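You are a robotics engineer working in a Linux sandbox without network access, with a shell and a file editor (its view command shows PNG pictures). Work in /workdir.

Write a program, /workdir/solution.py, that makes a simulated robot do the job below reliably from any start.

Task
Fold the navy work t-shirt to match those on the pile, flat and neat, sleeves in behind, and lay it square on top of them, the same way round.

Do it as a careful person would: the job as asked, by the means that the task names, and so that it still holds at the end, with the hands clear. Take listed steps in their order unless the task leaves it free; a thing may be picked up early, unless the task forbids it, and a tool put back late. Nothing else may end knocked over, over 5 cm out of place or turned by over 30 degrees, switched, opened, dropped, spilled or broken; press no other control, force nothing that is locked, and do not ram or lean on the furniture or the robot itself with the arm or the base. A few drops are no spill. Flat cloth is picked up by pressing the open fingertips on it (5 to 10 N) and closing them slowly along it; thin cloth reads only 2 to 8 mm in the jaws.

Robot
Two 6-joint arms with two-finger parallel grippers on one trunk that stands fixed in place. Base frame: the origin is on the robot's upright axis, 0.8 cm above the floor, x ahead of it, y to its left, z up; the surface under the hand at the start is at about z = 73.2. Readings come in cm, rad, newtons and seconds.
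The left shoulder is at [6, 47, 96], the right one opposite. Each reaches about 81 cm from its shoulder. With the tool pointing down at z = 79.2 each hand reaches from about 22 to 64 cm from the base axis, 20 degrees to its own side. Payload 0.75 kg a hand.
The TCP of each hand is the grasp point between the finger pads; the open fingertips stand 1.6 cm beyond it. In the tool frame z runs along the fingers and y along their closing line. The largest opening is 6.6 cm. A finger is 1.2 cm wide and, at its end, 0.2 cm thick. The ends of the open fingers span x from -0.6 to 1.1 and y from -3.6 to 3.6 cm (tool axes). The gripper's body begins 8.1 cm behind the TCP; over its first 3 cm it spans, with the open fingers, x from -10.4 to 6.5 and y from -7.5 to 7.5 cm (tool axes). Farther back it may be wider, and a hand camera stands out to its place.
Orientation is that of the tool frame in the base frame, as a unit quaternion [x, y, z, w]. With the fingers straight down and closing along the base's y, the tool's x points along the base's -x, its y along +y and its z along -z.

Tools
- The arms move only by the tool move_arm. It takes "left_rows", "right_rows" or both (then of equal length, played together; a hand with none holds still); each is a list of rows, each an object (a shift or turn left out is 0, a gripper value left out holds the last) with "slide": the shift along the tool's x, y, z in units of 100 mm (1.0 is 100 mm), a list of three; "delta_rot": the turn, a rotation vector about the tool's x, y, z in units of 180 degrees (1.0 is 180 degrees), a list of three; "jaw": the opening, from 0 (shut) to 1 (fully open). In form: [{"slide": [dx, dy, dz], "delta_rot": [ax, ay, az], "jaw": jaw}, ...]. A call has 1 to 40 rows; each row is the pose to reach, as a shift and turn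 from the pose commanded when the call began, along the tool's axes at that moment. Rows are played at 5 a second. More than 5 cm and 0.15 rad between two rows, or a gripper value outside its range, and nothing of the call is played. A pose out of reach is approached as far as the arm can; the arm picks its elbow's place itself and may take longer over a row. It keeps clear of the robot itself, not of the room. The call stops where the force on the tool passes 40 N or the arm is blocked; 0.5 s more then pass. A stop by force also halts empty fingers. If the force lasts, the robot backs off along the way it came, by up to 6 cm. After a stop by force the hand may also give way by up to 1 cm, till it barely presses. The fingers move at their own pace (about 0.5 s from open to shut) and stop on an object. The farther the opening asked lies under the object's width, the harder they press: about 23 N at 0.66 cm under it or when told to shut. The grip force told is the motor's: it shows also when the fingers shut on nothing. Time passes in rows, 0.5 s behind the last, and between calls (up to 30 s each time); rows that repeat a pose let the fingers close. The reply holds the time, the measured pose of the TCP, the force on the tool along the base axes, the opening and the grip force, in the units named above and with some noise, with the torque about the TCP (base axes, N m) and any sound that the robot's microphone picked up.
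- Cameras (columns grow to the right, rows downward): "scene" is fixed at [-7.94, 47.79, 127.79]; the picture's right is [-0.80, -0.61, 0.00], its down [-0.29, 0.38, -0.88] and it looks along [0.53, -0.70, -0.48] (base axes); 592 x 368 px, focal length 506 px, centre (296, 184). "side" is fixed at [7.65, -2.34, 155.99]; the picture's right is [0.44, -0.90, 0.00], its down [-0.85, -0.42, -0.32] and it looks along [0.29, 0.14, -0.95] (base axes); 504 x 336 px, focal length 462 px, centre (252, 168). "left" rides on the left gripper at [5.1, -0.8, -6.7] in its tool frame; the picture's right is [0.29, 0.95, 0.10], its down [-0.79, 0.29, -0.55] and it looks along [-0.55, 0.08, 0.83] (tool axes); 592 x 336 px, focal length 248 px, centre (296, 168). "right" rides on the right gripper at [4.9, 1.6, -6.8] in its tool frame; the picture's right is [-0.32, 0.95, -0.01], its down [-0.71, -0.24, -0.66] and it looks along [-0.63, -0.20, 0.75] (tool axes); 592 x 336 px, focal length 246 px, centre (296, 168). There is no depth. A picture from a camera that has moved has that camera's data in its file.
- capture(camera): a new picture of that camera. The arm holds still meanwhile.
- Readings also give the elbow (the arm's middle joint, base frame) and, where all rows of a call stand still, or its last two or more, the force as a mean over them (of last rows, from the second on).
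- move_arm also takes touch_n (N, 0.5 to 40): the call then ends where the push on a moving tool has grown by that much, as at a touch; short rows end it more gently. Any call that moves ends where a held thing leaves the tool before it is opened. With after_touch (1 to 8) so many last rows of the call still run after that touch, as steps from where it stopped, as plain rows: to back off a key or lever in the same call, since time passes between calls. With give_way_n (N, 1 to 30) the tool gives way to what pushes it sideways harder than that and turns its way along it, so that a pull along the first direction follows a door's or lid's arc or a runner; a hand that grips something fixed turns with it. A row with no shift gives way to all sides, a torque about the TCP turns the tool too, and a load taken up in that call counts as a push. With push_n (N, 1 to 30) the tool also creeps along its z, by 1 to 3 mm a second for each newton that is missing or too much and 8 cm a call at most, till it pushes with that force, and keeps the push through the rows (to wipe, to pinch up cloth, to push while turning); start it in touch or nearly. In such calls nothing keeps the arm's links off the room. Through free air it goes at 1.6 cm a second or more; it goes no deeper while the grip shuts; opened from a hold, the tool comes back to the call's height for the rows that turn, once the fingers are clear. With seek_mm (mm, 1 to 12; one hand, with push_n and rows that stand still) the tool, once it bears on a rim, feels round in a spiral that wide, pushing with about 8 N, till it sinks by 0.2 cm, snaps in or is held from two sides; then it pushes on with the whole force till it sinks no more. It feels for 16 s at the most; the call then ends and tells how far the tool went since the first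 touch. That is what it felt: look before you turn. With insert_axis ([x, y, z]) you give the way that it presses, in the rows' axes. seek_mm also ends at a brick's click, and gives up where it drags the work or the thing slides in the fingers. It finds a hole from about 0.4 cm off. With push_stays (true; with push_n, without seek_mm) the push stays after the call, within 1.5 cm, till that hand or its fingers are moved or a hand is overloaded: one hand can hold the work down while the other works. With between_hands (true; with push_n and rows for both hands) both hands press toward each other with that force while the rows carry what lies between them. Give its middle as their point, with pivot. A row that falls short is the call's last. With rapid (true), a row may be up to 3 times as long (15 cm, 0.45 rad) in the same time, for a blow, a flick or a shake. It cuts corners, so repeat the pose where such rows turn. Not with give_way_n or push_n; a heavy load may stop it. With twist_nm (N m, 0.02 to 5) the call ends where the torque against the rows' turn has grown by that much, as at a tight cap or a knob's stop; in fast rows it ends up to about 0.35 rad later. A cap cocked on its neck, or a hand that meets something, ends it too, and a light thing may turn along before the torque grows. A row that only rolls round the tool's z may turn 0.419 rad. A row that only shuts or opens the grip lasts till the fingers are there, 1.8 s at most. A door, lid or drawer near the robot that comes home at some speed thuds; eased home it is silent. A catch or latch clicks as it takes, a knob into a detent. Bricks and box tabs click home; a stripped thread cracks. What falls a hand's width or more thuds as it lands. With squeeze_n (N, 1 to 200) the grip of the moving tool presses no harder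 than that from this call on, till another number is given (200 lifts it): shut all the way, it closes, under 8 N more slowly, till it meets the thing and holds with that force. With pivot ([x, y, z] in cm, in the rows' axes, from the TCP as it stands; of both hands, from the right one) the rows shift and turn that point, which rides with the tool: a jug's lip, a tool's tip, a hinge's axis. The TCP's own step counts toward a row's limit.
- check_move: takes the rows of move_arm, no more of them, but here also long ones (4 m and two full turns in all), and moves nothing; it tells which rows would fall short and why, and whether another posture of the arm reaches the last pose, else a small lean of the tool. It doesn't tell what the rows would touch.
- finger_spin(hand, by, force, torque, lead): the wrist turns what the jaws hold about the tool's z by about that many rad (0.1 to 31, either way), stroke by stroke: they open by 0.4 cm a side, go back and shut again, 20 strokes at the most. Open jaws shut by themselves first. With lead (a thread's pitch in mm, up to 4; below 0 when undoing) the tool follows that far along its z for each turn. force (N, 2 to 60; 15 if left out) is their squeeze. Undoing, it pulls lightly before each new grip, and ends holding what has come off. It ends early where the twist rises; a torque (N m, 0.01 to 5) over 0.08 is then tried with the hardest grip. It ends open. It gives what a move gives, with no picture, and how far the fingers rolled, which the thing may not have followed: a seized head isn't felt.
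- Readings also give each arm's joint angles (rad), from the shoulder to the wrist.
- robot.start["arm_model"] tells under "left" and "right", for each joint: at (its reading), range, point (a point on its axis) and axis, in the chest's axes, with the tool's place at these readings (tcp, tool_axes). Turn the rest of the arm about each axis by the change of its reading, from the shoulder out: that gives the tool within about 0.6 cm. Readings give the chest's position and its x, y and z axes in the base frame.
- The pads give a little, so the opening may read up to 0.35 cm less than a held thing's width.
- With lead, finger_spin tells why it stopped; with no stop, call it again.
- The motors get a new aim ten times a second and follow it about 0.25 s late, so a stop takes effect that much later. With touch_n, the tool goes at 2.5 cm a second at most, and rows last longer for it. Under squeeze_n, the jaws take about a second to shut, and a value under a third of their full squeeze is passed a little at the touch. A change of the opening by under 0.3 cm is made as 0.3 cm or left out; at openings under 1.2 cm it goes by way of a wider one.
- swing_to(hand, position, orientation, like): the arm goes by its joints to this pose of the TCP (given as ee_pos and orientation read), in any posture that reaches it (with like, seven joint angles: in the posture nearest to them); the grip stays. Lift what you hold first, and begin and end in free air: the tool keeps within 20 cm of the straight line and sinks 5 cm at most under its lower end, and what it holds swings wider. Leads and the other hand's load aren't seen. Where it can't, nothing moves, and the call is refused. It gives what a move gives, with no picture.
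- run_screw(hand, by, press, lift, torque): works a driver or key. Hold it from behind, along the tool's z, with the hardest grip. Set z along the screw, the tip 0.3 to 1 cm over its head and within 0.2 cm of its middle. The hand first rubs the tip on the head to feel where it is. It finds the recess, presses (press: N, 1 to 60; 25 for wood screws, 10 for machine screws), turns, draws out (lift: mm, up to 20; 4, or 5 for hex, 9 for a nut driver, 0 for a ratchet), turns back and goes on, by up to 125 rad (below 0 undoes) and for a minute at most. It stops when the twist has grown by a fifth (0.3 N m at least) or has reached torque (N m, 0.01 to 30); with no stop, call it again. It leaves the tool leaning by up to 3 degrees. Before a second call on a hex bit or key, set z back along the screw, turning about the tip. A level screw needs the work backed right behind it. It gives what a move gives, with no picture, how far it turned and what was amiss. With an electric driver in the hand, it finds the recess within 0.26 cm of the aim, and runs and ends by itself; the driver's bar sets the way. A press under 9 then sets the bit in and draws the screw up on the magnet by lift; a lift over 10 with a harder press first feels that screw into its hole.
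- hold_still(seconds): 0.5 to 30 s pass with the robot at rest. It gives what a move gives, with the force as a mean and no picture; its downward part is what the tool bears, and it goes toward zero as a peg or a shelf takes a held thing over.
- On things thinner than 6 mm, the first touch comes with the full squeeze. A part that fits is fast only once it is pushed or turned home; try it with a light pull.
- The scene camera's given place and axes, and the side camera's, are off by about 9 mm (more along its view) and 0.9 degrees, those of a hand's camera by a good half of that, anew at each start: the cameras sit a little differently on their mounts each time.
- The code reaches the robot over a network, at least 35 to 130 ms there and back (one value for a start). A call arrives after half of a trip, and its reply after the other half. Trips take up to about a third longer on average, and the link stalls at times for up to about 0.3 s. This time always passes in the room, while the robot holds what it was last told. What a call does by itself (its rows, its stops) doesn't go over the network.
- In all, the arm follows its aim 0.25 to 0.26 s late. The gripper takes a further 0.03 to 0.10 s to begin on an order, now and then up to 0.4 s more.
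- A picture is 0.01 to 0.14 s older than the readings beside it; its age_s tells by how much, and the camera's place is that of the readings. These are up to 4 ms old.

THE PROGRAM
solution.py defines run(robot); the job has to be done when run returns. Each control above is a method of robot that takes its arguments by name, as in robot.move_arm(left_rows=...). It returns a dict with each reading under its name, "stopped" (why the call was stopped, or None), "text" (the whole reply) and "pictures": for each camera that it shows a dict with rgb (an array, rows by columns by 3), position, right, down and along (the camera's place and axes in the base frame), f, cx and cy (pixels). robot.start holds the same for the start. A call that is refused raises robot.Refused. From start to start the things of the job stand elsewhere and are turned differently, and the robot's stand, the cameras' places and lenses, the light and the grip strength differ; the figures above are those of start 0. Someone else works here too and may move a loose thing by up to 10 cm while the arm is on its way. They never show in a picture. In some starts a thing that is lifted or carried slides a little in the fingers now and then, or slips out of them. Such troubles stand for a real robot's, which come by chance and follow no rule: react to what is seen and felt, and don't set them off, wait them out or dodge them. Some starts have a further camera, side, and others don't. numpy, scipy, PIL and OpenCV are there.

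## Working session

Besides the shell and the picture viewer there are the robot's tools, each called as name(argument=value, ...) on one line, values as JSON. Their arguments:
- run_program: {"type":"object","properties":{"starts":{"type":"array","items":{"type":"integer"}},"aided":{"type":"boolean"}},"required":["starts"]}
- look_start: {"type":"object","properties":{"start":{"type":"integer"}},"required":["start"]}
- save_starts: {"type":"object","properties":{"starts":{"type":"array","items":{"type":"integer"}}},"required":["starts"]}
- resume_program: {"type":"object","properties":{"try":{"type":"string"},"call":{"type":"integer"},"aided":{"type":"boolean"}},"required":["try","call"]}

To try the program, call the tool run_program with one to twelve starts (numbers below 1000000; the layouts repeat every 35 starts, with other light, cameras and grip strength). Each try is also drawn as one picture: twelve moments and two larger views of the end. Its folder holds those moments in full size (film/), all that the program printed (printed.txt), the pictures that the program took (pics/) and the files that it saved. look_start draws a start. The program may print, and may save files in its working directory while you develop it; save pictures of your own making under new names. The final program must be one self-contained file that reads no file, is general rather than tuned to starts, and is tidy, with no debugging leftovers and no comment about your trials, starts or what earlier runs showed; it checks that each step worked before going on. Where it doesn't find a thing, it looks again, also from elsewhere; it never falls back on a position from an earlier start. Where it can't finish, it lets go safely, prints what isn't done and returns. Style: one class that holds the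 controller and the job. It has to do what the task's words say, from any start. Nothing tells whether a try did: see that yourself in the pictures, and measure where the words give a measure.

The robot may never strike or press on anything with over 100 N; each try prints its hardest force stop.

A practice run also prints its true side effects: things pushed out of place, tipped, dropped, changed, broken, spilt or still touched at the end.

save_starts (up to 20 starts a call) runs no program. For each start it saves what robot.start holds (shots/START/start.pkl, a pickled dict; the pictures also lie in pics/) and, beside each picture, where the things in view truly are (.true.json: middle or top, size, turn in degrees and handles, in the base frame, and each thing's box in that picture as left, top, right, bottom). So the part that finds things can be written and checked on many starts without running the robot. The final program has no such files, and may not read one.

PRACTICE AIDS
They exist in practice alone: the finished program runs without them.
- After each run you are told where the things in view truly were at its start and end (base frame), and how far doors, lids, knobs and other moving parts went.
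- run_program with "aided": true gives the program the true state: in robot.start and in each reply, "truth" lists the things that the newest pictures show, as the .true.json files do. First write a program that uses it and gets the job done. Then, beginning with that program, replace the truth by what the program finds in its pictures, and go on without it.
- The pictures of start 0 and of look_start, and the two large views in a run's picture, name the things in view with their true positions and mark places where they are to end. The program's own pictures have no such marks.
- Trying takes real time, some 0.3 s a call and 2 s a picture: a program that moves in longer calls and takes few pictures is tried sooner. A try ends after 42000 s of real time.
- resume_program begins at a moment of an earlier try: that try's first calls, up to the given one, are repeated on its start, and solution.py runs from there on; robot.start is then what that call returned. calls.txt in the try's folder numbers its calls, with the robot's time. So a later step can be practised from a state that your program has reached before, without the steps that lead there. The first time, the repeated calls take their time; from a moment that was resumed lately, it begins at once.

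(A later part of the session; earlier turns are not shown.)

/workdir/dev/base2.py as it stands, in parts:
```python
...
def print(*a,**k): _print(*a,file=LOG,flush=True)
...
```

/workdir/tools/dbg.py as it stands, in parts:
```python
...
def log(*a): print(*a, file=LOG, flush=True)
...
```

```bash
cd /workdir && cat src/5_job.py src/9_debug.py; cat tools/build.sh tools/sum.sh
```

```text
    # ---------------------------------------------------------------- the job

    def survey(self):
        """Looks over the table from many sides, calibrates on that, measures table and pile, and finds the shirt."""
        self.mark('survey')  #D
        views = []
        for hand in HANDS:
            self.swing(hand, (30, 45 * SIDE[hand], 113.4), attitude(0.), 0.)
            views.append(self.shoot(hand))
        fixed = [self.shoot(camera) for camera in ('scene', 'side') if camera in self.robot.start['pictures']]
        for hand in HANDS:
            for x, y, z, yaw, lean in ((35, 35, 116.4, -45., 0.), (42, 30, 114.4, -90., 0.), (42, 20, 104.4, -90., 15.),
                                       (34, 12, 104.4, 0., 15.), (39.5, 8, 93.5, 0., 20.), (41.5, 40, 108.4, 0., 15.)):
                yaw *= SIDE[hand]
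                self.swing(hand, (x, y * SIDE[hand], z), attitude(yaw, lean, yaw + 180), yaw)
                views.append(self.shoot(hand))
        if not self.calibrate(views + fixed):
            raise Setback('the pictures do not fit together')
        self.edge = self.find_edge(views)
        if abs(self.edge.deriv()(0)) > 0.4:
            raise Setback('the table stands so far askew that the hands cannot lay the shirt out on it')
        try:
            self.measure_pile(views[1:2] + views[-6:])
        except Setback:
            self.search(self.measure_pile, {'right': (42, -42)}, {'right': (56, -42)})
        self.home = self.pile
        cloth, bare, _ = self.chart(views)
        free = places(cv2.erode(np.uint8(bare), disk(3.5)))
        spot = free[np.linalg.norm(free - (36, -22), axis=1).argmin()]
        top = self.feel(offset(self.pile[0], self.pile[1], -8), 4)
        self.table = self.feel(spot, 0)
        self.height = top - self.table
        log('table', self.table, 'height', self.height, 'edge', self.edge.c); self.truth()  #D
        return places(self.beside_pile(cloth)).mean(0)

    def find_pile(self, middle, angle, height=2.5):
        """Looks where the pile is, starting from where it should be."""
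        views = []
        for ahead, left, enough in ((-7, -2, 0.8), (3, -2, 0.6), (-2, -14, 0.35)):
            views += self.look({'right': offset(middle, angle, ahead, left)}, 44)
            *pose, fit = self.match_pile(views, middle, angle, height)
            log('pile', pose[0], '%.1f fit %.2f' % (pose[1], fit)); self.truth(0)  #D
            if fit > enough:
                self.pile = tuple(pose)
                return
        raise Setback('the pile is not in sight')

    def stroke(self, start, end):
        """The way (x, y, yaw) of finger tips that push the pile along an arc between two poses, and its cost."""
        shift, turn = end[0] - start[0], end[1] - start[1]
        way = wrap(bearing(shift) - start[1] - turn / 2 - 45) + 45
        lever = FRICTION_RADIUS ** 2 * np.radians(turn) * np.sinc(turn / 360) / (np.linalg.norm(shift) + 0.01)
        face = 90 * round(way / 90)
        back, half = self.size[::-1 if face % 180 else 1] / 2 + (2 * (face == 180), 0)
        ahead, left = heading(way - face)
        aside = -(lever + back * left) / ahead
        grip = offset((0, 0), face, -back, np.clip(aside, 4.5 - half, half - 4.5))
        poses = [arc(start, end, t) for t in np.linspace(0, 1, 7)]
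        path = np.array([(*offset(*pose, *grip), pose[1] + face) for pose in poses])
        out = path[:, :2] - SHOULDER['right'][:2]
        faults = [abs(aside) - half + 3.5, (abs(way - face) - 28) / 3, np.linalg.norm(out, axis=1).max() - 60,
                  27 - path[:, 0].min(), path[:, 1].max() + 7, (abs(bearing(out.T) - path[:, 2]).max() - 160) / 3]
        length = np.linalg.norm(np.diff(path[:, :2], axis=0), axis=1).sum()
        return path, 10 + length + length ** 2 / 30 + abs(way - face) / 5 + 30 * np.maximum(faults, 0).sum()

    def next_stroke(self, goal, slack):
        """Of the cheapest one or two strokes that push the pile near a pose: the first one's end and way, and their cost."""
        shift, turn = goal[0] - self.pile[0], goal[1] - self.pile[1]
        plans = []
        for miss in slack * np.array(list(itertools.product(np.linspace(-1, 1, 5), repeat=3))):
            end = goal[0] + miss[:2], goal[1] + 3 * miss[2]
            path, cost = self.stroke(self.pile, end)
            plans.append((end, path, cost + 12 * np.sum((miss / slack) ** 2)))
        for *aside, share in itertools.product(range(-12, 13, 2), range(-12, 13, 2), (0.2, 0.35, 0.5, 0.65, 0.8)):
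            via = goal[0] - shift / 2 + aside, goal[1] - share * turn
            if abs(aside[1]) < abs(shift[1]) / 2 + 3 and via[0][0] > self.edge(via[0][1]) + 17:
                path, cost = self.stroke(self.pile, via)
                plans.append((via, path, cost + self.stroke(via, goal)[1]))
        return min(plans, key=lambda plan: plan[2])

    def push_pile(self, end, path, height):
        """Pushes the pile by its side with the open fingers, and looks where it has got to."""
        log('stroke', self.pile, end, path[[0, -1]].ravel())  #D
        first, last = (offset(p, p[2], -2.5 - height / 2) for p in path[[0, -1]])
        self.go({'right': [(*first, 18, path[0, 2]), (*first, 1.7)]}, jaw=1)
        self.go({'right': [(*offset(p, p[2], 0.5), 1.7, p[2]) for p in path]}, step=2.5)
        self.go({'right': [(*last, 3), (*last, 18)]})
        self.find_pile(*end, height)

    def draw_pile(self, place):
        """Draws the pile straight to a place, with the finger tips on its top, and looks where it has got to."""
        log('draw', self.pile, place)  #D
        lead = unit(place - self.pile[0])
        self.press({'right': (self.pile[0] + 9 * lead, 0.)}, self.height, jaw=0.6, level=False)
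        self.go({'right': [(*place + 10 * lead, self.aim['right'][0][2] - self.table)]}, step=2.5)
        self.go({'right': [(*place + 10 * lead, 14)]})
        self.find_pile(place, self.pile[1])

    def make_room(self):
        """Draws the pile aside if it stands where the shirt is to be laid out, or too far off to be pushed from there."""
        self.mark('room')  #D
        (x, y), angle = self.pile
        leftmost = y + abs(heading(angle))[::-1] @ self.size / 2
        if x > 53 or leftmost > -23.5:
            self.draw_pile(np.array([max(min(x, 47), self.edge(y) + 18), y - max(leftmost + 27, 0)]))

    def docked(self):
        """Whether the pile stands where both hands reach it."""
        shift = offset(*self.pile, -self.size[0] / 2) - offset(*DOCK, -self.size[0] / 2)
        return np.hypot(np.linalg.norm(shift) / 4.5, (self.pile[1] - DOCK[1]) / 17) < 1

    def fetch_pile(self, pin):
        """Slides the pile to where both hands reach it, while the left hand keeps the shirt in its place."""
        self.mark('fetch')  #D
        untouched = self.pile is self.home
        self.find_pile(*self.pile)
        if untouched and not self.at_home():
            self.home = self.pile
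        if self.docked():
            return
        self.press({'left': (pin, 20.)}, level=False)
        for _ in range(8):
            end, path, cost = self.next_stroke((DOCK[0] - (1.5, 0), DOCK[1] - 3), 2.5)
            log('cost %.0f' % cost)  #D
            if cost < 60 + 2.5 * np.linalg.norm(DOCK[0] - self.pile[0]):
                self.push_pile(end, path, 2.5)
            else:
                self.draw_pile(DOCK[0] - (3, (self.pile[1] - DOCK[1]) / 3.5))
            if self.docked():
                self.go({'left': [(*pin, 12)]})
                return
        raise Setback('the pile does not slide to where both hands reach it')

    def at_home(self):
        return np.linalg.norm(self.home[0] - self.pile[0]) < 2.5 and abs(self.home[1] - self.pile[1]) < 10

    def return_pile(self):
        """Pushes the pile back to where it stood."""
        self.mark('return')  #D
        for _ in range(8):
            if self.home is None or self.at_home():
                return
            self.push_pile(*self.next_stroke(self.home, 1.2)[:2], 5)
        raise Setback('it does not slide there')

    def over(self, place, height):
        """The point at that height over a place, or higher where the pile is in the way."""
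        gap = max(abs(local(place, *self.pile)) - self.size / 2)
        return *place, max(height, (self.height + 2.5) * (gap < 5))

    def find_hem(self, heap):
        """The corners of the hem, and the views that show them. A corner too near the robot is first drawn out."""
        sights = [{h: heap + (-8, 14 * SIDE[h] + left) for h in HANDS} for left in (-6, 6)]
        views, corners = self.search(self.hem_corners, *sights)
        for h in HANDS:
            if corners[h][0] < 19.4:
                log('corners', corners); self.truth()  #D
                spot, way = np.array([20.7, corners[h][1] - 1.2 * SIDE[h]]), np.array([3.8, 6. * SIDE[h]])
                self.press({h: (spot, 0.)}, views=views)
                self.go({h: [(*spot + way, self.aim[h][0][2] - self.table), (*spot + way, 10)]}, step=2)
                drawn = corners[h] + way
                views, corners = self.search(self.hem_corners, *sights)
                if np.linalg.norm(corners[h] - drawn) > 4.5:
                    corners[h] = drawn
        log('corners', corners); self.truth()  #D
        return views, corners

    def spread(self, heap):
        """Lifts the shirt by the corners of its hem, and lays its lower half flat and face up, the hem farthest."""
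        self.mark('spread')  #D
        views, corners = self.find_hem(heap)
        yaw = bearing(corners['left'] - corners['right']) - 90
        self.pinch({h: (offset(corners[h], yaw, max(0.6, 20.3 - corners[h][0]), -0.4 * SIDE[h]), yaw) for h in HANDS},
                   views, 0.6, (0.12, 12))
        drop, axis = np.array([max(25., self.edge(8) + 2), 8.]), -5.
        length = min(47, 73.5 - drop[0])

        def both(points, twist):
            return {h: [(*self.over(offset(drop, axis, ahead, (HEM / 2 - 1) * SIDE[h]), z),
                         axis + twist * SIDE[h] * np.clip((70 - z) / 25, 0, 1)) for ahead, z in points] for h in HANDS}

        self.carry(both([(9, 35), (2, 70), (0, 72)], 0), hold=2)
        self.carry(both([(0, 59), (0, length + var('pull', -2)), (length - 4, 4), (length, 2)], 80), step=3.5)
        self.let_go({h: np.array([0.5, 0.5 * SIDE[h]]) for h in HANDS})
        return {h: offset(drop, axis, length, HEM / 2 * SIDE[h]) for h in HANDS}

    def fold_in_half(self, corners):
        """Lifts the shirt at the middle of each side, and lays it down with its lower half beneath."""
        self.mark('half')  #D
        sights = [{h: corners[h] - (back, inward * SIDE[h]) for h in HANDS} for back, inward in ((14, 2), (36, 6))]
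        views, ends = self.search(lambda seen: self.waist(seen, corners), *sights)
        self.spy(); self.truth()  #D
        self.pinch({h: (ends[h], -90. * SIDE[h]) for h in HANDS}, views, 0.7, (0.26, 1.5))
        self.spy('left'); self.truth()  #D
        half, taut = np.linalg.norm(ends['left'] - ends['right']) / 2, 1.6
        neck, axis = np.array([32., -5.]), 14.

        def both(points):
            return {h: [(*self.over(offset(neck, axis, ahead, (half + more) * SIDE[h]), z), axis - 90 * SIDE[h])
                        for ahead, more, z in points] for h in HANDS}

        self.carry(both([(6, 0, 18), (-3, taut, 40), (-5, taut, 42)]), hold=2)
        self.spy('scene')  #D
        self.carry(both([(-4.5, taut, 36.5), (4.5, taut, 28), (29, taut, 3.2), (33, taut, 2), (35, 0.4, 1.7)]), step=3.5)
        self.let_go({h: np.array([0.5, 0.5 * SIDE[h]]) for h in HANDS})
        return neck, axis

    def fold_sides(self, pose):
        """Hangs the shirt from one fold line, and lays it on the pile, out and back, so that both sides end up beneath."""
        self.mark('sides')  #D
        neck, axis = pose
        corner = offset(neck, axis, 35.5, HEM / 2)
        sights = {'left': corner - (8, 6), 'right': offset(neck, axis, 14, 1)}
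        shoulder, waist = self.search(lambda seen: (self.shoulder(seen, neck, axis), self.fold_end(seen, corner)), sights)[1]
        self.spy(); self.truth()  #D
        length = np.linalg.norm(waist - shoulder)
        chest = shoulder + np.clip(1.2 * (length - 25.6), 0, 6) * unit(waist - shoulder)
        self.fetch_pile(shoulder + (1.5, -2))
        self.mark('sides')  #D
        views, waist = self.search(lambda seen: self.fold_end(seen, corner), sights)
        self.spy(); self.truth()  #D
        axis = bearing(waist - shoulder)
        log('span', length, np.linalg.norm(waist - shoulder), 'axis', axis)  #D
        twist = {'left': -90, 'right': 0}
        self.go({'left': [(*waist - (4, 0), 16, axis + twist['left'])]})
        chest = self.pinch({'right': (chest, self.easy_yaw('right', chest, axis))},
                           views, 1., (0.41, 1.5), 1.5 * heading(axis))['right']
        self.pinch({'left': (waist, self.easy_yaw('left', waist, axis + twist['left']))},
                   None, 0.72, (0.12, 1.5), -0.8 * heading(axis))
        spare = np.linalg.norm(chest - shoulder)
        start, end = (chest + waist) / 2, offset(*self.pile, -1.2 - spare / 2, 2.7 - self.size[1] / 2)
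        out = self.pile[1] + 90
        stages = [(start + t * (end - start), axis + k * (out + 90 - axis), z)
                  for t, k, z in ((0, 0.15, 20), (0, 0.4, 56 + self.height), (1, 1, 55 + self.height))]

        def aside(hand, z, taut=2.4):
            return SIDE[hand] * (length - spare + taut + z / var('zt', 32)) / 2

        self.carry({h: [(*offset(middle, angle, aside(h, z)), z, angle + twist[h])
                        for middle, angle, z in stages] for h in HANDS}, hold=var('wait', 3))
        self.spy('side', 'scene'); self.truth()  #D
        width = {'left': self.size[1] - 0.3, 'right': self.size[1] - 0.8}

        def both(points):
            return {h: [np.r_[offset(end, out, ahead + k * width[h], aside(h, z + k * width[h], *taut) - 2.4 * k),
                              z + k * width[h] + self.height] for k, ahead, z, *taut in points] for h in HANDS}

        self.carry(both([(0, 4, 52), (1, 4, -5), (1, -7, -0.5), (1, -12, -6), (0, 4, 5.5)]), step=3.2)
        behind = {h: np.r_[self.lag(h)[:2] @ heading(out) * heading(out), 0.6 * self.lag(h)[2]] for h in HANDS}
        self.carry({h: way + behind[h] for h, way in both([(0, 0, 3.3, 3), (0, 0, 3.1, var('rest', 0))]).items()}, step=2.5)
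        self.spy('side', 'scene', 'left', 'right')  #D
        self.let_go({'left': offset((0, 0), out, -0.4, 0.7), 'right': offset((0, 0), out, -1.5, -0.7)})
        self.go({'left': [(30, 30, 30, 0)], 'right': [(*self.aim['right'][0][:2], 26, 30)]})

    def inspect(self):
        """Checks that the shirt lies square on the pile, print up and the same way round, with nothing sticking out."""
        self.mark('check')  #D
        views = [view for ahead in (-7, 7) for view in self.look({'right': offset(*self.pile, ahead)}, 44)]
        cloth, bare, marks = self.chart(views, self.height + 1.5)
        line = self.outline(cloth)
        line = line[sample(cv2.dilate(np.uint8(bare), disk(1)), line) > 0]
        beyond = (abs(local(line, *self.pile)) - self.size / 2).max(initial=0)
        middle, angle, fit = self.match([(marks, self.print)], *self.pile, 0.7)
        log('inspect beyond %.1f fit %.2f angle %.1f' % (beyond, fit, angle - self.pile[1]), local(middle, *self.pile)); self.spy('side', 'scene'); self.truth()  #D
        if beyond > 3.5 or fit < 0.3 or np.linalg.norm(middle - self.pile[0]) > 4:
            raise Setback('it does not lie square on the pile')

    def stand_back(self):
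        """Lays down what the hands still hold, and lifts them clear."""
        holding = [h for h in HANDS if self.holds(h, -1)] if any(map(self.holds, HANDS)) else []
        self.go({h: [(*self.aim[h][0][:2], max(self.aim[h][0][2] - self.table, 0 if h in holding else 15))] for h in HANDS})
        if holding:
            self.go({h: [self.over(np.maximum(self.aim[h][0][:2], (45, -45)), 3)] for h in holding})
            self.let_go(dict.fromkeys(holding, np.zeros(2)))
        self.go({h: [(32, 30 * SIDE[h], 30, 0)] for h in HANDS}, jaw=1)

    def fold(self):
        """The steps in their order. Each hands on what it knows of the shirt, and starts anew if the shirt is moved."""
        known = self.survey()
        self.make_room()
        for step in (self.spread, self.fold_in_half, self.fold_sides):
            for last in (False, False, False, True):
                try:
                    known = step(known)
                    break
                except Moved:
                    if last:
                        raise
        self.inspect()

    def run(self):
        for part, failure in ((self.fold, 'The shirt is not neatly folded on the pile'),
                              (self.stand_back, 'The hands are not clear'),
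                              (self.return_pile, 'The pile is not back in its place'),
                              (self.stand_back, 'The hands are not clear')):
            try:
                part()
            except (Setback, self.robot.Refused) as trouble:
                print(f'{failure}: {trouble}.')
                log('TROUBLE', trouble); self.spy('side', 'left', 'right')  #D
        self.spy('side', 'scene'); self.truth()  #D


def run(robot):
    ShirtFolder(robot).run()


import os, pickle, time, traceback, json
np.set_printoptions(precision=2, suppress=True, linewidth=160)
LIVE = '/runs/' in os.getcwd() or 'mock' in os.getcwd()
LOG = open('log.txt', 'w') if LIVE else None
def log(*a): print(*a, file=LOG, flush=True)
START = int(os.getcwd().split('start')[-1].split('_')[0]) if 'start' in os.getcwd() else -1
_V = json.load(open('/workdir/src/var.json')) if os.path.exists('/workdir/src/var.json') else {}
VAR = {**_V.get('all', {}), **_V.get(str(START), {})}
def var(name, default): return VAR.get(name, default)


class Tap:
    def __init__(s, robot): s.r = robot; s.start = robot.start; s.Refused = robot.Refused; s.n = 0; s.things = {}; s.see(robot.start)
    def see(s, r):
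        for t in sorted(r.get('truth') or [], key=lambda t: t.get('centre', [0, 0, 0])[2]): s.things[t['name'][:4]] = t
        low = sorted([t for t in r.get('truth') or [] if t['name'][:4] == 'fold'], key=lambda t: t['centre'][2])
        if len(low) > 1: s.things['low'] = low[0]
    def __getattr__(s, k):
        def f(**kw):
            r = getattr(s.r, k)(**kw); s.n += 1; s.see(r); return r
        return f


class Debug(ShirtFolder):
    def __init__(s, robot):
        s.t0 = time.time(); s.views = []; s.nshow = 0; s.stage = ''; s.im = None; s.out = ''
        super().__init__(Tap(robot))
    def mark(s, name):
        s.stage = name; log(f'=== {name} t={s.state["time_s"]:.1f} real={time.time()-s.t0:.0f} #{s.robot.n}')
        if var('stop', '') == name: raise KeyboardInterrupt
    def rep(s, what, hands):
        o = f"[{time.time()-s.t0:5.0f} t={s.state['time_s']:.1f} #{s.robot.n}] {s.state['stopped'] or ''}"
        for h in hands:
            o += f" | {h[0]} {(s.tip(h)-s.table*UP).round(1)} e={(-s.lag(h)).round(1)} ln={np.degrees(np.arccos(min(1,-s.aim[h][1][2,2]))):.0f} F={np.round(s.state[h+'_force']).astype(int)} w={s.state[h+'_gripper_width']}/{s.state[h+'_grip_force']:.0f}"
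        log(' '.join(o.split()))
    def keep(s, view, cam):
        view.update(cam=cam, n=s.robot.n, stage=s.stage, things=dict(s.robot.things))
        os.makedirs('v', exist_ok=True)
        pickle.dump(dict(view={k: v for k, v in view.items() if k != 'rgb'}, me={k: v for k, v in vars(s).items() if k not in ('robot', 'state', 'views', 'im')}), open(f'v/{s.robot.n:03d}_{cam}.pkl', 'wb'))
    def spy(s, *cams):
        for c in cams or ('side',):
            if c in s.robot.start['pictures']: s.shoot(c)
    def truth(s, shirt=1):
        t = s.robot.things.get('navy', {}) if shirt else {}; p = s.robot.things.get('fold', {})
        log('truth', *[f'{k}={t[k]}'.replace(', ', ',') for k in t if k not in ('name', 'box')], 'pile', p.get('centre'), p.get('yaw', -90) + 90, 'low', *s.robot.things.get('low', {}).get('centre', ()), s.robot.things.get('low', {}).get('yaw', -90) + 90)
    def show(s, views, height, cloth, light):
        S = W = 0
        for v in views[-4:]:
            im = s.flatten(v, np.float32(v['rgb']), height); n, l = s.colours(v, height)
            if l.sum() < 50: continue
            w = (n | l) / (1 + (((np.indices(n.shape)[::-1].transpose(1, 2, 0) * CELL + ORIGIN - v['position'][:2]) ** 2).sum(2) / 200)) ** 6 + 1e-9 * (im.sum(2) > 0)
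            S = S + im / np.median(im[l][::9], 0) * w[..., None]; W = W + w
        im = np.uint8(255 * np.clip(1.5 * S / (W + 1e-20)[..., None], 0, 1))[..., ::-1].copy()
        im[cloth & ~ndimage.binary_erosion(cloth)] = (0, 200, 0)
        s.im = im; s.nshow += 1; s.dots([])
    def dots(s, pts, colour=(0, 0, 255), closed=False):
        P = [tuple(np.rint((np.asarray(p)[:2] - ORIGIN) / CELL).astype(int).tolist()) for p in pts]
        if closed: cv2.polylines(s.im, [np.array(P)], True, colour, 1)
        else:
            for p in P: cv2.circle(s.im, p, 2, colour, -1)
        cv2.imwrite(f'{s.out}c{s.nshow:02d}_{s.stage}.png', s.im.transpose(1, 0, 2)[::-1, ::-1])


def run(robot):
    job = Debug(robot); log('VAR', VAR)
    try: job.run()
    except KeyboardInterrupt: pass
    except Exception: log(traceback.format_exc()); raise
#!/bin/bash
# build.sh [final]
cd /workdir
if [ "$1" = final ]; then cat src/[1-8]_*.py | grep -v '#D$' > solution.py; else cat src/[1-9]_*.py > solution.py; fi
cat src/[1-9]_*.py > /workdir/tools/dbg.py
python3 -m py_compile solution.py
#!/bin/bash
# sum.sh RUN : key lines, edges, packet picture
cd /workdir; S=$(ls -d runs/$1_start* | sed 's/.*start//' | sort -n)
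for s in $S; do echo -n "#$s "; grep -h '^VAR {.[a-z]\|^PINCH\|^span\|^inspect\|^SEARCH\|^TROUBLE\|^table\|^moved [a-z]* [1-9]\|Error' runs/$1_start$s/log.txt | tr -d "'{}:,()[]" | sed 's/left //; s/right //; s/\([0-9]\.[0-9][0-9]\)[0-9]*/\1/g; s/PINCH \(...\)[a-z]*/\1/; s/^table.*edge *[^ ]* */edge /; s/\(0\.[0-9]*\) \([0-9]*\)\.[0-9]\b/\1\/\2/g; s/^span [^ ]*/len/; s/inspect beyond\( [^ ]*\).*/bey\1/' | tr '\n' ';'; echo; done
python3 tools/edges.py $1 | cut -c1-${W:-82}
python3 tools/pk.py ${C:-4} $(for s in $S; do echo $1_$s:check:right:0; done)
```

View /workdir/view/a.png

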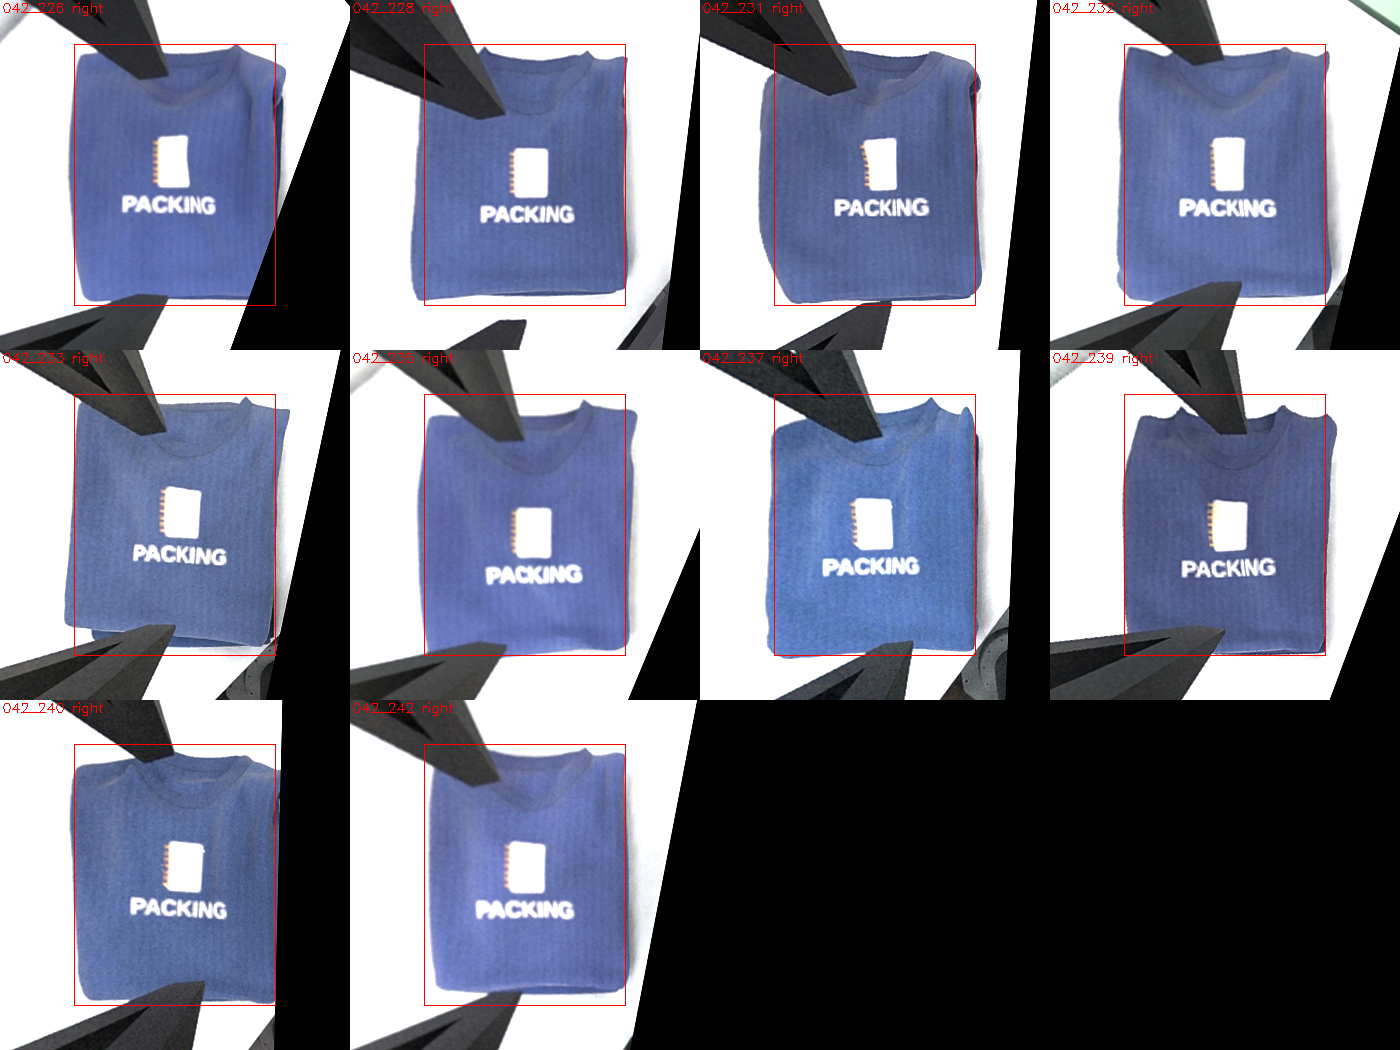

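```bash
cd /workdir && sed -n '/=== spread/,$p' runs/042_start227/log.txt | cut -c1-260 | head -40; echo; echo ======; sed -n '/^span/,$p' runs/042_start236/log.txt | cut -c1-220 | head -40
```

```text
=== spread t=50.5 real=52 #49
[ 54 t=53.8 #50] | l [33.8 33.5 31.2] e=[ 0.2 0.1 -0.8] ln=15 F=[ 4 -1 2] w=6.6/0 | r [29.8 -7.9 31.2] e=[-0.2 -0.1 -0.8] ln=5 F=[-4 -6 -2] w=6.55/0
[ 55 t=55.5 #53] | l [33.5 43.9 31.3] e=[ 0.3 -0.2 -0.7] ln=15 F=[ 3 -1 1] w=6.6/0 | r [27.1 -5.9 31.1] e=[ 0.1 -0.2 -0.9] ln=5 F=[-3 -6 -4] w=6.55/0
corners {'left': array([31.45, 35.67]), 'right': array([33.96,  6.48])}
truth centre=[47.4,21.2,76.6] corners=[[59.5,9.2,76.1],[52.4,46.7,75.1],[32.1,35.9,75.3],[43.4,0.1,75.8]] top_z=81.7 own_corners=[[34.6,6.3,75.1],[32.1,35.9,75.3],[54.0,44.6,75.3],[50.1,2.4,77.3]] lies_open=0.32 neck=[60.5,25.1,75.7] pile [48.4, -41.6, 77.8] 2
[ 58 t=58.3 #56] | l [32. 35.5 10.8] e=[-0.1 0.2 -0.2] ln=0 F=[0 0 2] w=4.0/0 | r [32.5 5.9 9.8] e=[ 0.1 -0.8 -1.2] ln=15 F=[-3 -7 0] w=3.96/0
moved left 0 depth 0.2
moved right 0 depth 0.4
[ 60 t=59.8 #59] | l [31.9 35.5 2. ] e=[-0.2 0.1 -0. ] ln=0 F=[1 0 1] w=4.0/0 | r [34.1 6.3 1.1] e=[-0.4 -0.7 -1.1] ln=15 F=[-2 -4 1] w=3.96/0
[ 72 t=61.1 #60] | l [31.9 35.4 0.3] e=[-0.3 0.1 -0. ] ln=0 F=[-2 1 8] w=3.98/0 | r [34.4 6.8 0.1] e=[-0.4 -0.6 -0.3] ln=15 F=[ -7 -14 12] w=3.84/0
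[ 96 t=62.5 #61] | l [32. 35.2 0.3] e=[-0.2 -0.1 0. ] ln=0 F=[-2 0 7] w=0.2/33 | r [34.4 7.4 0.1] e=[-0.5 -0. -0.4] ln=15 F=[-1 0 6] w=0.16/33
[ 114 t=63.8 #62] | l [31.3 35.5 2.4] e=[-0.9 0.3 -0.9] ln=0 F=[ 0 0 -3] w=0.2/34 | r [34. 6.3 0.4] e=[-0.8 -1.1 -3. ] ln=15 F=[ 1 2 -1] w=0.16/33
PINCH spread 0 {'left': (0.2, 33.5), 'right': (0.16, 33.4)}
[ 181 t=69.3 #63] | l [27.5 29.7 71.2] e=[ 0.6 -0.4 -0.8] ln=68 F=[ 0 -1 -5] w=0.18/33 | r [ 23.5 -13.6 70.8] e=[ 0.4 0.6 -1.2] ln=74 F=[1 1 2] w=0.07/33
[ 226 t=73.5 #64] stopped in row 16 (right hand): the held thing left the tool; the commanded pose is now the measured one | l [27.1 30.1 46.8] e=[-46.7 4. 44.8] ln=34 F=[0 2 1] w=0.16/34 | r [ 23.1 -14. 46.7] e=[-46.8 4.2 44.7] ln=32 F=[0 0 2] w=0.0/23
TROUBLE a move ended early (stopped in row 16 (right hand): the held thing left the tool; the commanded pose is now the measured one)
[ 243 t=74.7 #68] | l [27. 30.1 46.8] e=[-0.1 0. -0.1] ln=4 F=[-1 1 -4] w=0.16/33 | r [ 23. -14. 46.7] e=[-0.1 0. -0. ] ln=8 F=[0 0 0] w=0.0/23
[ 289 t=77.8 #69] | l [44.5 30. 2.9] e=[-0.5 -0.1 -0.1] ln=0 F=[-4 2 0] w=0.16/33 | r [ 44.3 -14. 3. ] e=[-0.7 0. -0. ] ln=0 F=[-3 -3 0] w=0.0/23
[ 314 t=79.7 #70] | l [44.5 30.1 9.8] e=[-0.5 0. -1.2] ln=0 F=[-1 0 -2] w=2.97/0 | r [ 44.3 -13.9 9.4] e=[-0.7 0.1 -1.6] ln=0 F=[-1 0 -2] w=3.0/0
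[ 357 t=82.9 #71] | l [32. 30.1 29.3] e=[ 0. 0.1 -0.7] ln=0 F=[ 0 -1 -2] w=6.57/0 | r [ 32.1 -29.7 29.6] e=[ 0.1 0.3 -0.4] ln=0 F=[2 2 2] w=6.6/0
=== return t=82.9 real=357 #71
stroke (array([ 47.  , -41.84]), np.float64(1.366443872451782)) (array([ 51.65, -31.21]), np.float64(3.3664438724517822)) [ 41.18 -55.8   91.37  46.32 -45.37  93.37]
[ 416 t=87.0 #72] | r [ 41.2 -60.3 1.5] e=[-0.1 0.5 -0.2] ln=0 F=[ 1 -1 1] w=6.6/0
[ 456 t=89.7 #73] | r [ 45.8 -44.8 1.3] e=[-0.5 0.1 -0.4] ln=0 F=[-3 -2 1] w=6.6/0
[ 484 t=91.5 #74] | r [ 45.9 -49.7 16.5] e=[-0.7 0.7 -1.5] ln=0 F=[ 0 0 -2] w=6.6/0
[ 526 t=94.4 #75] | r [ 37.4 -36.3 35.1] e=[-0.1 -0.2 -0.9] ln=10 F=[-2 -2 -2] w=6.6/0
pile [ 48.3  -29.76] -3.0 fit 1.18
truth pile [49.9, -29.7, 77.8] -1.0 low 50.3 -31.0 75.8 -3.0
stroke (array([ 48.3 , -29.76]), np.float64(-3.033556127548218)) (array([ 52.25, -31.21]), np.float64(3.3664438724517822)) [ 30.6  -27.14  -3.03  34.36 -30.58   3.37]
[ 575 t=97.8 #77] | r [ 26. -26.5 2.2] e=[0.4 0.4 0.5] ln=0 F=[1 1 1] w=6.6/0
[ 616 t=100.5 #78] | r [ 34.3 -30.2 1.7] e=[-0.6 0.3 0. ] ln=0 F=[-4 -1 3] w=6.6/0
[ 642 t=102.4 #79] | r [ 28.9 -31. 17.1] e=[-0.5 -0.2 -0.9] ln=0 F=[ 1 0 -1] w=6.6/0
[ 668 t=104.2 #80] | r [ 37.8 -35.8 35.6] e=[-0.4 0.3 -0.4] ln=10 F=[-5 0 -3] w=6.6/0
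pile [ 51.95 -30.76] 1.8 fit 1.21
truth pile [54.0, -30.9, 77.8] 5.0 low 54.3 -32.1 75.8 2.0
[ 694 t=105.9 #82] | l [32. 30.2 29.3] e=[ 0. 0.2 -0.7] ln=0 F=[ 0 1 -2] w=6.57/0 | r [ 38.2 -35.7 35.4] e=[ 0. 0.3 -0.6] ln=0 F=[3 1 2] w=6.6/0
[ 715 t=107.4 #83] | l [32. 30.2 29.3] e=[ 0. 0.2 -0.7] ln=0 F=[ 1 0 -2] w=6.57/0 | r [ 32. -30.1 29.7] e=[ 0. -0.1 -0.3] ln=0 F=[3 1 2] w=6.6/0
truth centre=[22.2,29.7,65.5] corners=[[45.2,33.1,75.9],[18.0,39.6,65.5],[14.7,25.8,63.6],[33.3,19.4,76.7]] top_z=81.4 own_corners=[[19.7,26.1,67.0],[45.2,33.1,75.9],[27.7,38.9,75.0],[23.9,23.0,31.5]] lies_open=0.15 neck=[23.6,31.2,56.3] pile [54.0, -30.9, 77.

======
span 27.891884278041868 28.332692548193393 axis 19.306028548016656
[ 1103 t=144.9 #109] | l [58.4 20.1 14.8] e=[-0.5 0.1 -1.2] ln=6 F=[-6 3 0] w=6.59/0
[ 1104 t=147.0 #110] | r [33.9 8.9 8.7] e=[-0.5 -0.7 -1.4] ln=23 F=[-2 -7 0] w=6.59/0
moved right 0 depth 0.0
[ 1109 t=148.3 #112] | r [38.2 10.7 1.4] e=[-0.6 -0.5 -1.2] ln=36 F=[-2 -4 3] w=6.59/0
[ 1131 t=149.6 #113] | r [39. 11.8 1.2] e=[-0.3 0.3 0.4] ln=36 F=[-3 -7 11] w=6.59/0
[ 1232 t=155.4 #114] | r [39.3 11.7 1.2] e=[0. 0.2 0.4] ln=36 F=[-3 -7 10] w=0.65/16
[ 1253 t=156.7 #115] | r [38.9 11. 1.2] e=[-0.4 -0.5 -2.6] ln=36 F=[ 3 9 -2] w=0.65/15
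PINCH sides 0 {'right': (0.65, 15.3)}
[ 1269 t=157.7 #116] | l [61.9 23.1 10.3] e=[-0.1 0.5 -0.6] ln=16 F=[2 0 2] w=4.81/0
[ 1289 t=159.0 #117] | l [62.4 20.6 1.4] e=[-0.4 0.6 -1. ] ln=20 F=[-1 0 1] w=4.81/0
[ 1328 t=160.9 #118] | l [63. 19.9 0. ] e=[-0.2 0.3 -0.5] ln=20 F=[-2 1 6] w=4.78/0
[ 1346 t=161.8 #119] | l [63.1 19.9 0. ] e=[-0.1 0.3 -0.2] ln=20 F=[-1 1 6] w=4.81/1
[ 1366 t=162.8 #120] | l [63.2 19.8 0. ] e=[-0. 0.2 0. ] ln=20 F=[-7 4 10] w=4.78/0
[ 1473 t=168.6 #121] | l [63. 19.2 0. ] e=[-0.2 -0.4 0. ] ln=20 F=[-5 0 10] w=0.68/8
[ 1494 t=169.9 #122] | l [62.2 19.6 0.3] e=[-1. 0. -2.7] ln=20 F=[ 8 -3 -3] w=0.65/7
PINCH sides 0 {'left': (0.65, 6.6)}
[ 1621 t=178.5 #123] stopped in row 38 (left hand): the held thing left the tool; the commanded pose is now the measured one | l [ 29.4 -17.7 56.8] e=[ 0.4 -0.5 -1.7] ln=92 F=[ 1 -2 2] w=0.0/24 | r [ 48.9 -36.9 57.2] e=[
TROUBLE a move ended early (stopped in row 38 (left hand): the held thing left the tool; the commanded pose is now the measured one)
[ 1637 t=179.8 #127] | l [ 29.4 -17.6 56.9] e=[0. 0.1 0.1] ln=88 F=[-4 8 -6] w=0.0/24 | r [ 48.9 -36.9 57.2] e=[-0. 0. -0.] ln=44 F=[-3 -2 -4] w=0.62/14
[ 1698 t=183.3 #128] | l [ 44.8 -18.3 6.6] e=[-0.2 -0.6 0.6] ln=52 F=[0 1 1] w=0.0/23 | r [ 50. -36.9 7.4] e=[ 1.1 -0. 1.4] ln=0 F=[ 0 0 11] w=0.59/13
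[ 1758 t=185.2 #129] | l [ 44.6 -18. 12.2] e=[-0.4 -0.3 -1.8] ln=52 F=[ 3 -4 -1] w=3.0/0 | r [ 49. -37.1 13. ] e=[ 0.1 -0.2 -1. ] ln=0 F=[ 0 0 -2] w=3.0/0
[ 1798 t=189.7 #130] | l [32.1 29.7 29.7] e=[ 0.1 -0.3 -0.3] ln=0 F=[ 3 -2 1] w=6.59/0 | r [ 32.3 -30.2 29.3] e=[ 0.3 -0.2 -0.7] ln=0 F=[ 1 0 -2] w=6.59/0
=== return t=189.7 real=1798 #130
stroke (array([ 48.45, -21.35]), np.float64(-46.1)) (array([ 51.02, -27.53]), np.float64(-29.965000000000003)) [ 37.22  -7.17 -46.1   36.3  -17.03 -29.97]
[ 1801 t=193.1 #131] | r [34.7 -3.5 1.9] e=[0.9 0. 0.2] ln=0 F=[0 0 1] w=6.59/0
[ 1832 t=195.8 #132] | r [ 36.9 -17. 1.1] e=[ 0.2 0.2 -0.6] ln=0 F=[ 2 4 -1] w=6.59/0
[ 1858 t=198.0 #133] | r [ 32.4 -15. 16.9] e=[ 0.4 -0.4 -1.1] ln=0 F=[ 2 1 -1] w=6.59/0
[ 1859 t=200.4 #134] | r [ 37.3 -29.3 35.9] e=[ 0. 0.2 -0.1] ln=10 F=[-3 -2 -3] w=6.59/0
pile [ 53.27 -27.23] -37.7 fit 0.82
truth pile [54.0, -26.5, 76.7] -39.0 low 53.1 -26.8 74.7 -40.0
stroke (array([ 53.27, -27.23]), np.float64(-37.665000000000006)) (array([ 49.44, -32.46]), np.float64(-24.482250000000004)) [  57.82  -13.27 -127.67   50.68  -17.84 -114.48]
[ 1865 t=207.3 #136] | r [61.5 -9.7 1.6] e=[ 0.6 -0.3 -0.1] ln=20 F=[-6 -5 1] w=6.59/0
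[ 1909 t=210.1 #137] | r [ 50.6 -17.8 0.9] e=[ 0.1 0.5 -0.8] ln=0 F=[ 5 6 -1] w=6.59/0
[ 1922 t=212.0 #138] | r [ 53.1 -13.4 16.2] e=[ 0.3 -0.1 -1.8] ln=4 F=[ 0 1 -3] w=6.59/0
[ 1925 t=216.4 #139] | r [ 38.6 -32.7 35.6] e=[ 0.5 0.5 -0.4] ln=15 F=[5 3 2] w=6.59/0
pile [ 48.94 -34.21] -25.9 fit 0.82
truth pile [49.1, -33.8, 76.7] -23.0 low 49.2 -33.1 74.7 -28.0
stroke (array([ 48.94, -34.21]), np.float64(-25.882250000000003)) (array([ 42.2, -41.7]), np.float64(-1.7999999999999998)) [  54.27  -21.43 -115.88   41.85  -27.86  -91.8 ]
[ 1930 t=222.8 #141] | r [ 57.1 -17.3 1.8] e=[ 0.6 -0.4 0.1] ln=0 F=[-6 -4 1] w=6.59/0
```

```bash
cd /workdir && ls runs/042_start227 runs/042_start227/film
```

```text
runs/042_start227:
c01_survey.png
c02_survey.png
c03_survey.png
c04_room.png
c05_spread.png
c06_spread.png
c07_return.png
c08_return.png
calls.txt
film
film.png
log.txt
pics
printed.txt
solution.py
v

runs/042_start227/film:
00_0s.png
01_10s.png
02_16s.png
03_29s.png
04_39s.png
05_50s.png
06_56s.png
07_69s.png
08_83s.png
09_98s.png
10_104s.png
11_108s.png
```

```bash
cd /workdir && cat > tools/slips.py <<'EOF'
import glob,re,sys
# per stage: pinch width/force and the widths later while carrying
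runs=sys.argv[2:]
stage=sys.argv[1]
for r in runs:
  for d in sorted(glob.glob(f'runs/{r}_start*')):
    try: L=open(d+'/log.txt').read().split('\n')
    except: continue
    idx=[i for i,l in enumerate(L) if l.startswith('PINCH '+stage)]
    if not idx: continue
    out={'l':[], 'r':[]}
    tr=''
    for l in L[idx[0]-1:idx[-1]+6]:
        if l.startswith('TROUBLE'): tr=l[:70]; break
        if l.startswith('==='): break
        for h,w,f in re.findall(r'\| ([lr]) \[.*?w=([\d.]+)/(\d+)',l):
            if float(w)<1.3: out[h].append(f'{w}/{f}')
            elif out[h] and out[h][-1]!='|': out[h].append('|')
    print(d[5:].replace('start',''),'L',' '.join(out['l']).replace('0.','.'),' R',' '.join(out['r']).replace('0.','.'),tr)
EOF
python3 tools/slips.py sides 040 041 042
```

```text
040_159 L .36/33 .34/33 .29/32 .27/33 .29/33 |  R .59/24 .57/24 .55/24 .57/24 | 
040_203 L .68/18 .65/18 .51/33 .51/33 .51/33 |  R .71/7 .71/6 .68/6 .71/6 | 
040_215 L .21/33 .21/33 .21/32 .21/33 .21/33  R .48/33 .44/34 .44/34 .44/33 
040_220 L .39/24 .36/24 .34/24 .33/24 .33/24 |  R .49/24 .48/24 .48/24 .48/24 | 
040_230 L .23/30 .23/30 .2/30 .2/30 .2/30 |  R .73/5 .46/30 .49/30 .49/29 | 
040_241 L .34/32 .32/33 .3/33 .29/33 .29/33 |  R .58/24 .56/24 .55/23 .55/23 | 
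040_256 L .39/22 .39/22 .35/22 .31/22 .31/22 |  R .82/8 .78/6 .74/6 .74/6 | 
040_276 L .32/33 .32/33 .32/33 .29/33 .3/33 |  R .46/31 .43/31 .4/30 .4/30 | 
040_292 L .34/33 .34/33 .34/33 .34/33 .34/33 |  R .61/18 .53/33 .49/33 .49/33 | 
040_352 L .36/23 .36/23 .36/23 .36/22 .36/24 |  R .63/11 .53/23 .53/23 .53/23 | 
040_84 L .42/24 .39/24 .34/24 .36/25 .39/24 |  R .62/19 .62/18 .62/18 .62/18 | 
040_94 L .31/20 .22/20 .22/20 .2/20 .2/20 |  R .64/11 .62/11 .62/11 .62/11 | 
041_210 L .28/21 .24/22 .24/20 .24/22 .24/21 |  R .63/12 .56/22 .53/21 .53/21 | 
041_211 L .18/33 .18/33 .18/33 .18/33 .18/33 |  R .59/26 .52/23 .48/22 .48/22 | 
041_213 L .22/33 .22/33 .19/33 .19/33 .19/33 |  R .46/33 .46/33 .46/32 .46/33 | 
041_214 L .34/31 .34/31 .34/31 .34/31 .36/31 |  R .61/22 .61/22 .59/22 .59/22 | 
041_216 L .33/33 .3/33 .3/34 .3/33 .3/33 |  R .6/26 .57/25 .57/24 .57/24 | 
041_217 L .36/33 .36/33 .36/33 .32/33 .32/33 |  R .44/33 | .48/23 .48/22 .48/22 .44/22 .44/22 | 
041_218 L .43/22 .4/22 .36/22 .32/22 .32/22 |  R .68/12 .65/12 .65/11 .65/11 | 
041_219 L .39/32 .37/33 .36/33 .35/32 .35/32 |  R .82/4 .51/30 .51/30 .51/30 | 
041_223 L .34/33 .32/33 .31/33 .29/33 .29/33 |  R .5/30 .49/30 .49/30 .49/30 | 
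041_225 L .39/31 .39/31 .34/30 .34/31 .34/31 |  R .47/31 .44/30 .44/30 .44/31 | 
041_226 L .39/20 .39/20 .35/20 .35/20 .39/20 |  R .7/15 .7/15 .66/14 .66/14 | 
042_226 L .62/9 .43/20 .35/20 .35/20 .35/20 .35/20  R .7/11 .66/10 .66/11 .62/10 .66/10 
042_228 L .46/23 .46/22 .38/21 .38/21 .38/21 .38/21  R .72/20 .67/19 .67/19 .67/19 .67/19 
042_231 L .4/33 .38/33 .34/33 .34/33 .34/33 .34/33  R .54/33 .52/34 .52/33 .5/33 .5/33 
042_232 L .38/22 .38/22 .35/22 .35/22 .35/22 |  R .7/15 .7/14 .68/14 .7/14 | 
042_233 L .34/27 .34/27 .3/27 .3/27 .3/27 .3/27  R .67/18 .63/17 .63/17 .63/17 .63/17 
042_235 L .32/33 .32/33 .32/33 .32/33 .32/33 .32/34  R .58/21 .58/21 .58/20 .54/20 .58/20 
042_236 L .68/8 .65/7 .0/24  R .65/15 .62/14 TROUBLE a move ended early (stopped in row 38 (left hand): the held th
042_237 L .41/31 .37/31 .34/31 .34/31 .31/31 .31/31  R .58/23 .58/24 .58/23 .58/23 .58/23 
042_239 L .31/33 .31/33 .31/33 .31/33 .31/33 .31/33  R .68/24 .62/23 .62/23 .6/23 .62/23 
042_240 L .39/33 .36/33 .33/33 .33/33 .33/33 .33/33  R .66/27 .63/26 .63/26 .63/26 .63/27 
042_242 L .42/23 .4/23 .36/23 .36/23 .36/23 .36/23  R .63/15 .59/14 .59/15 .59/14 .59/14 
```

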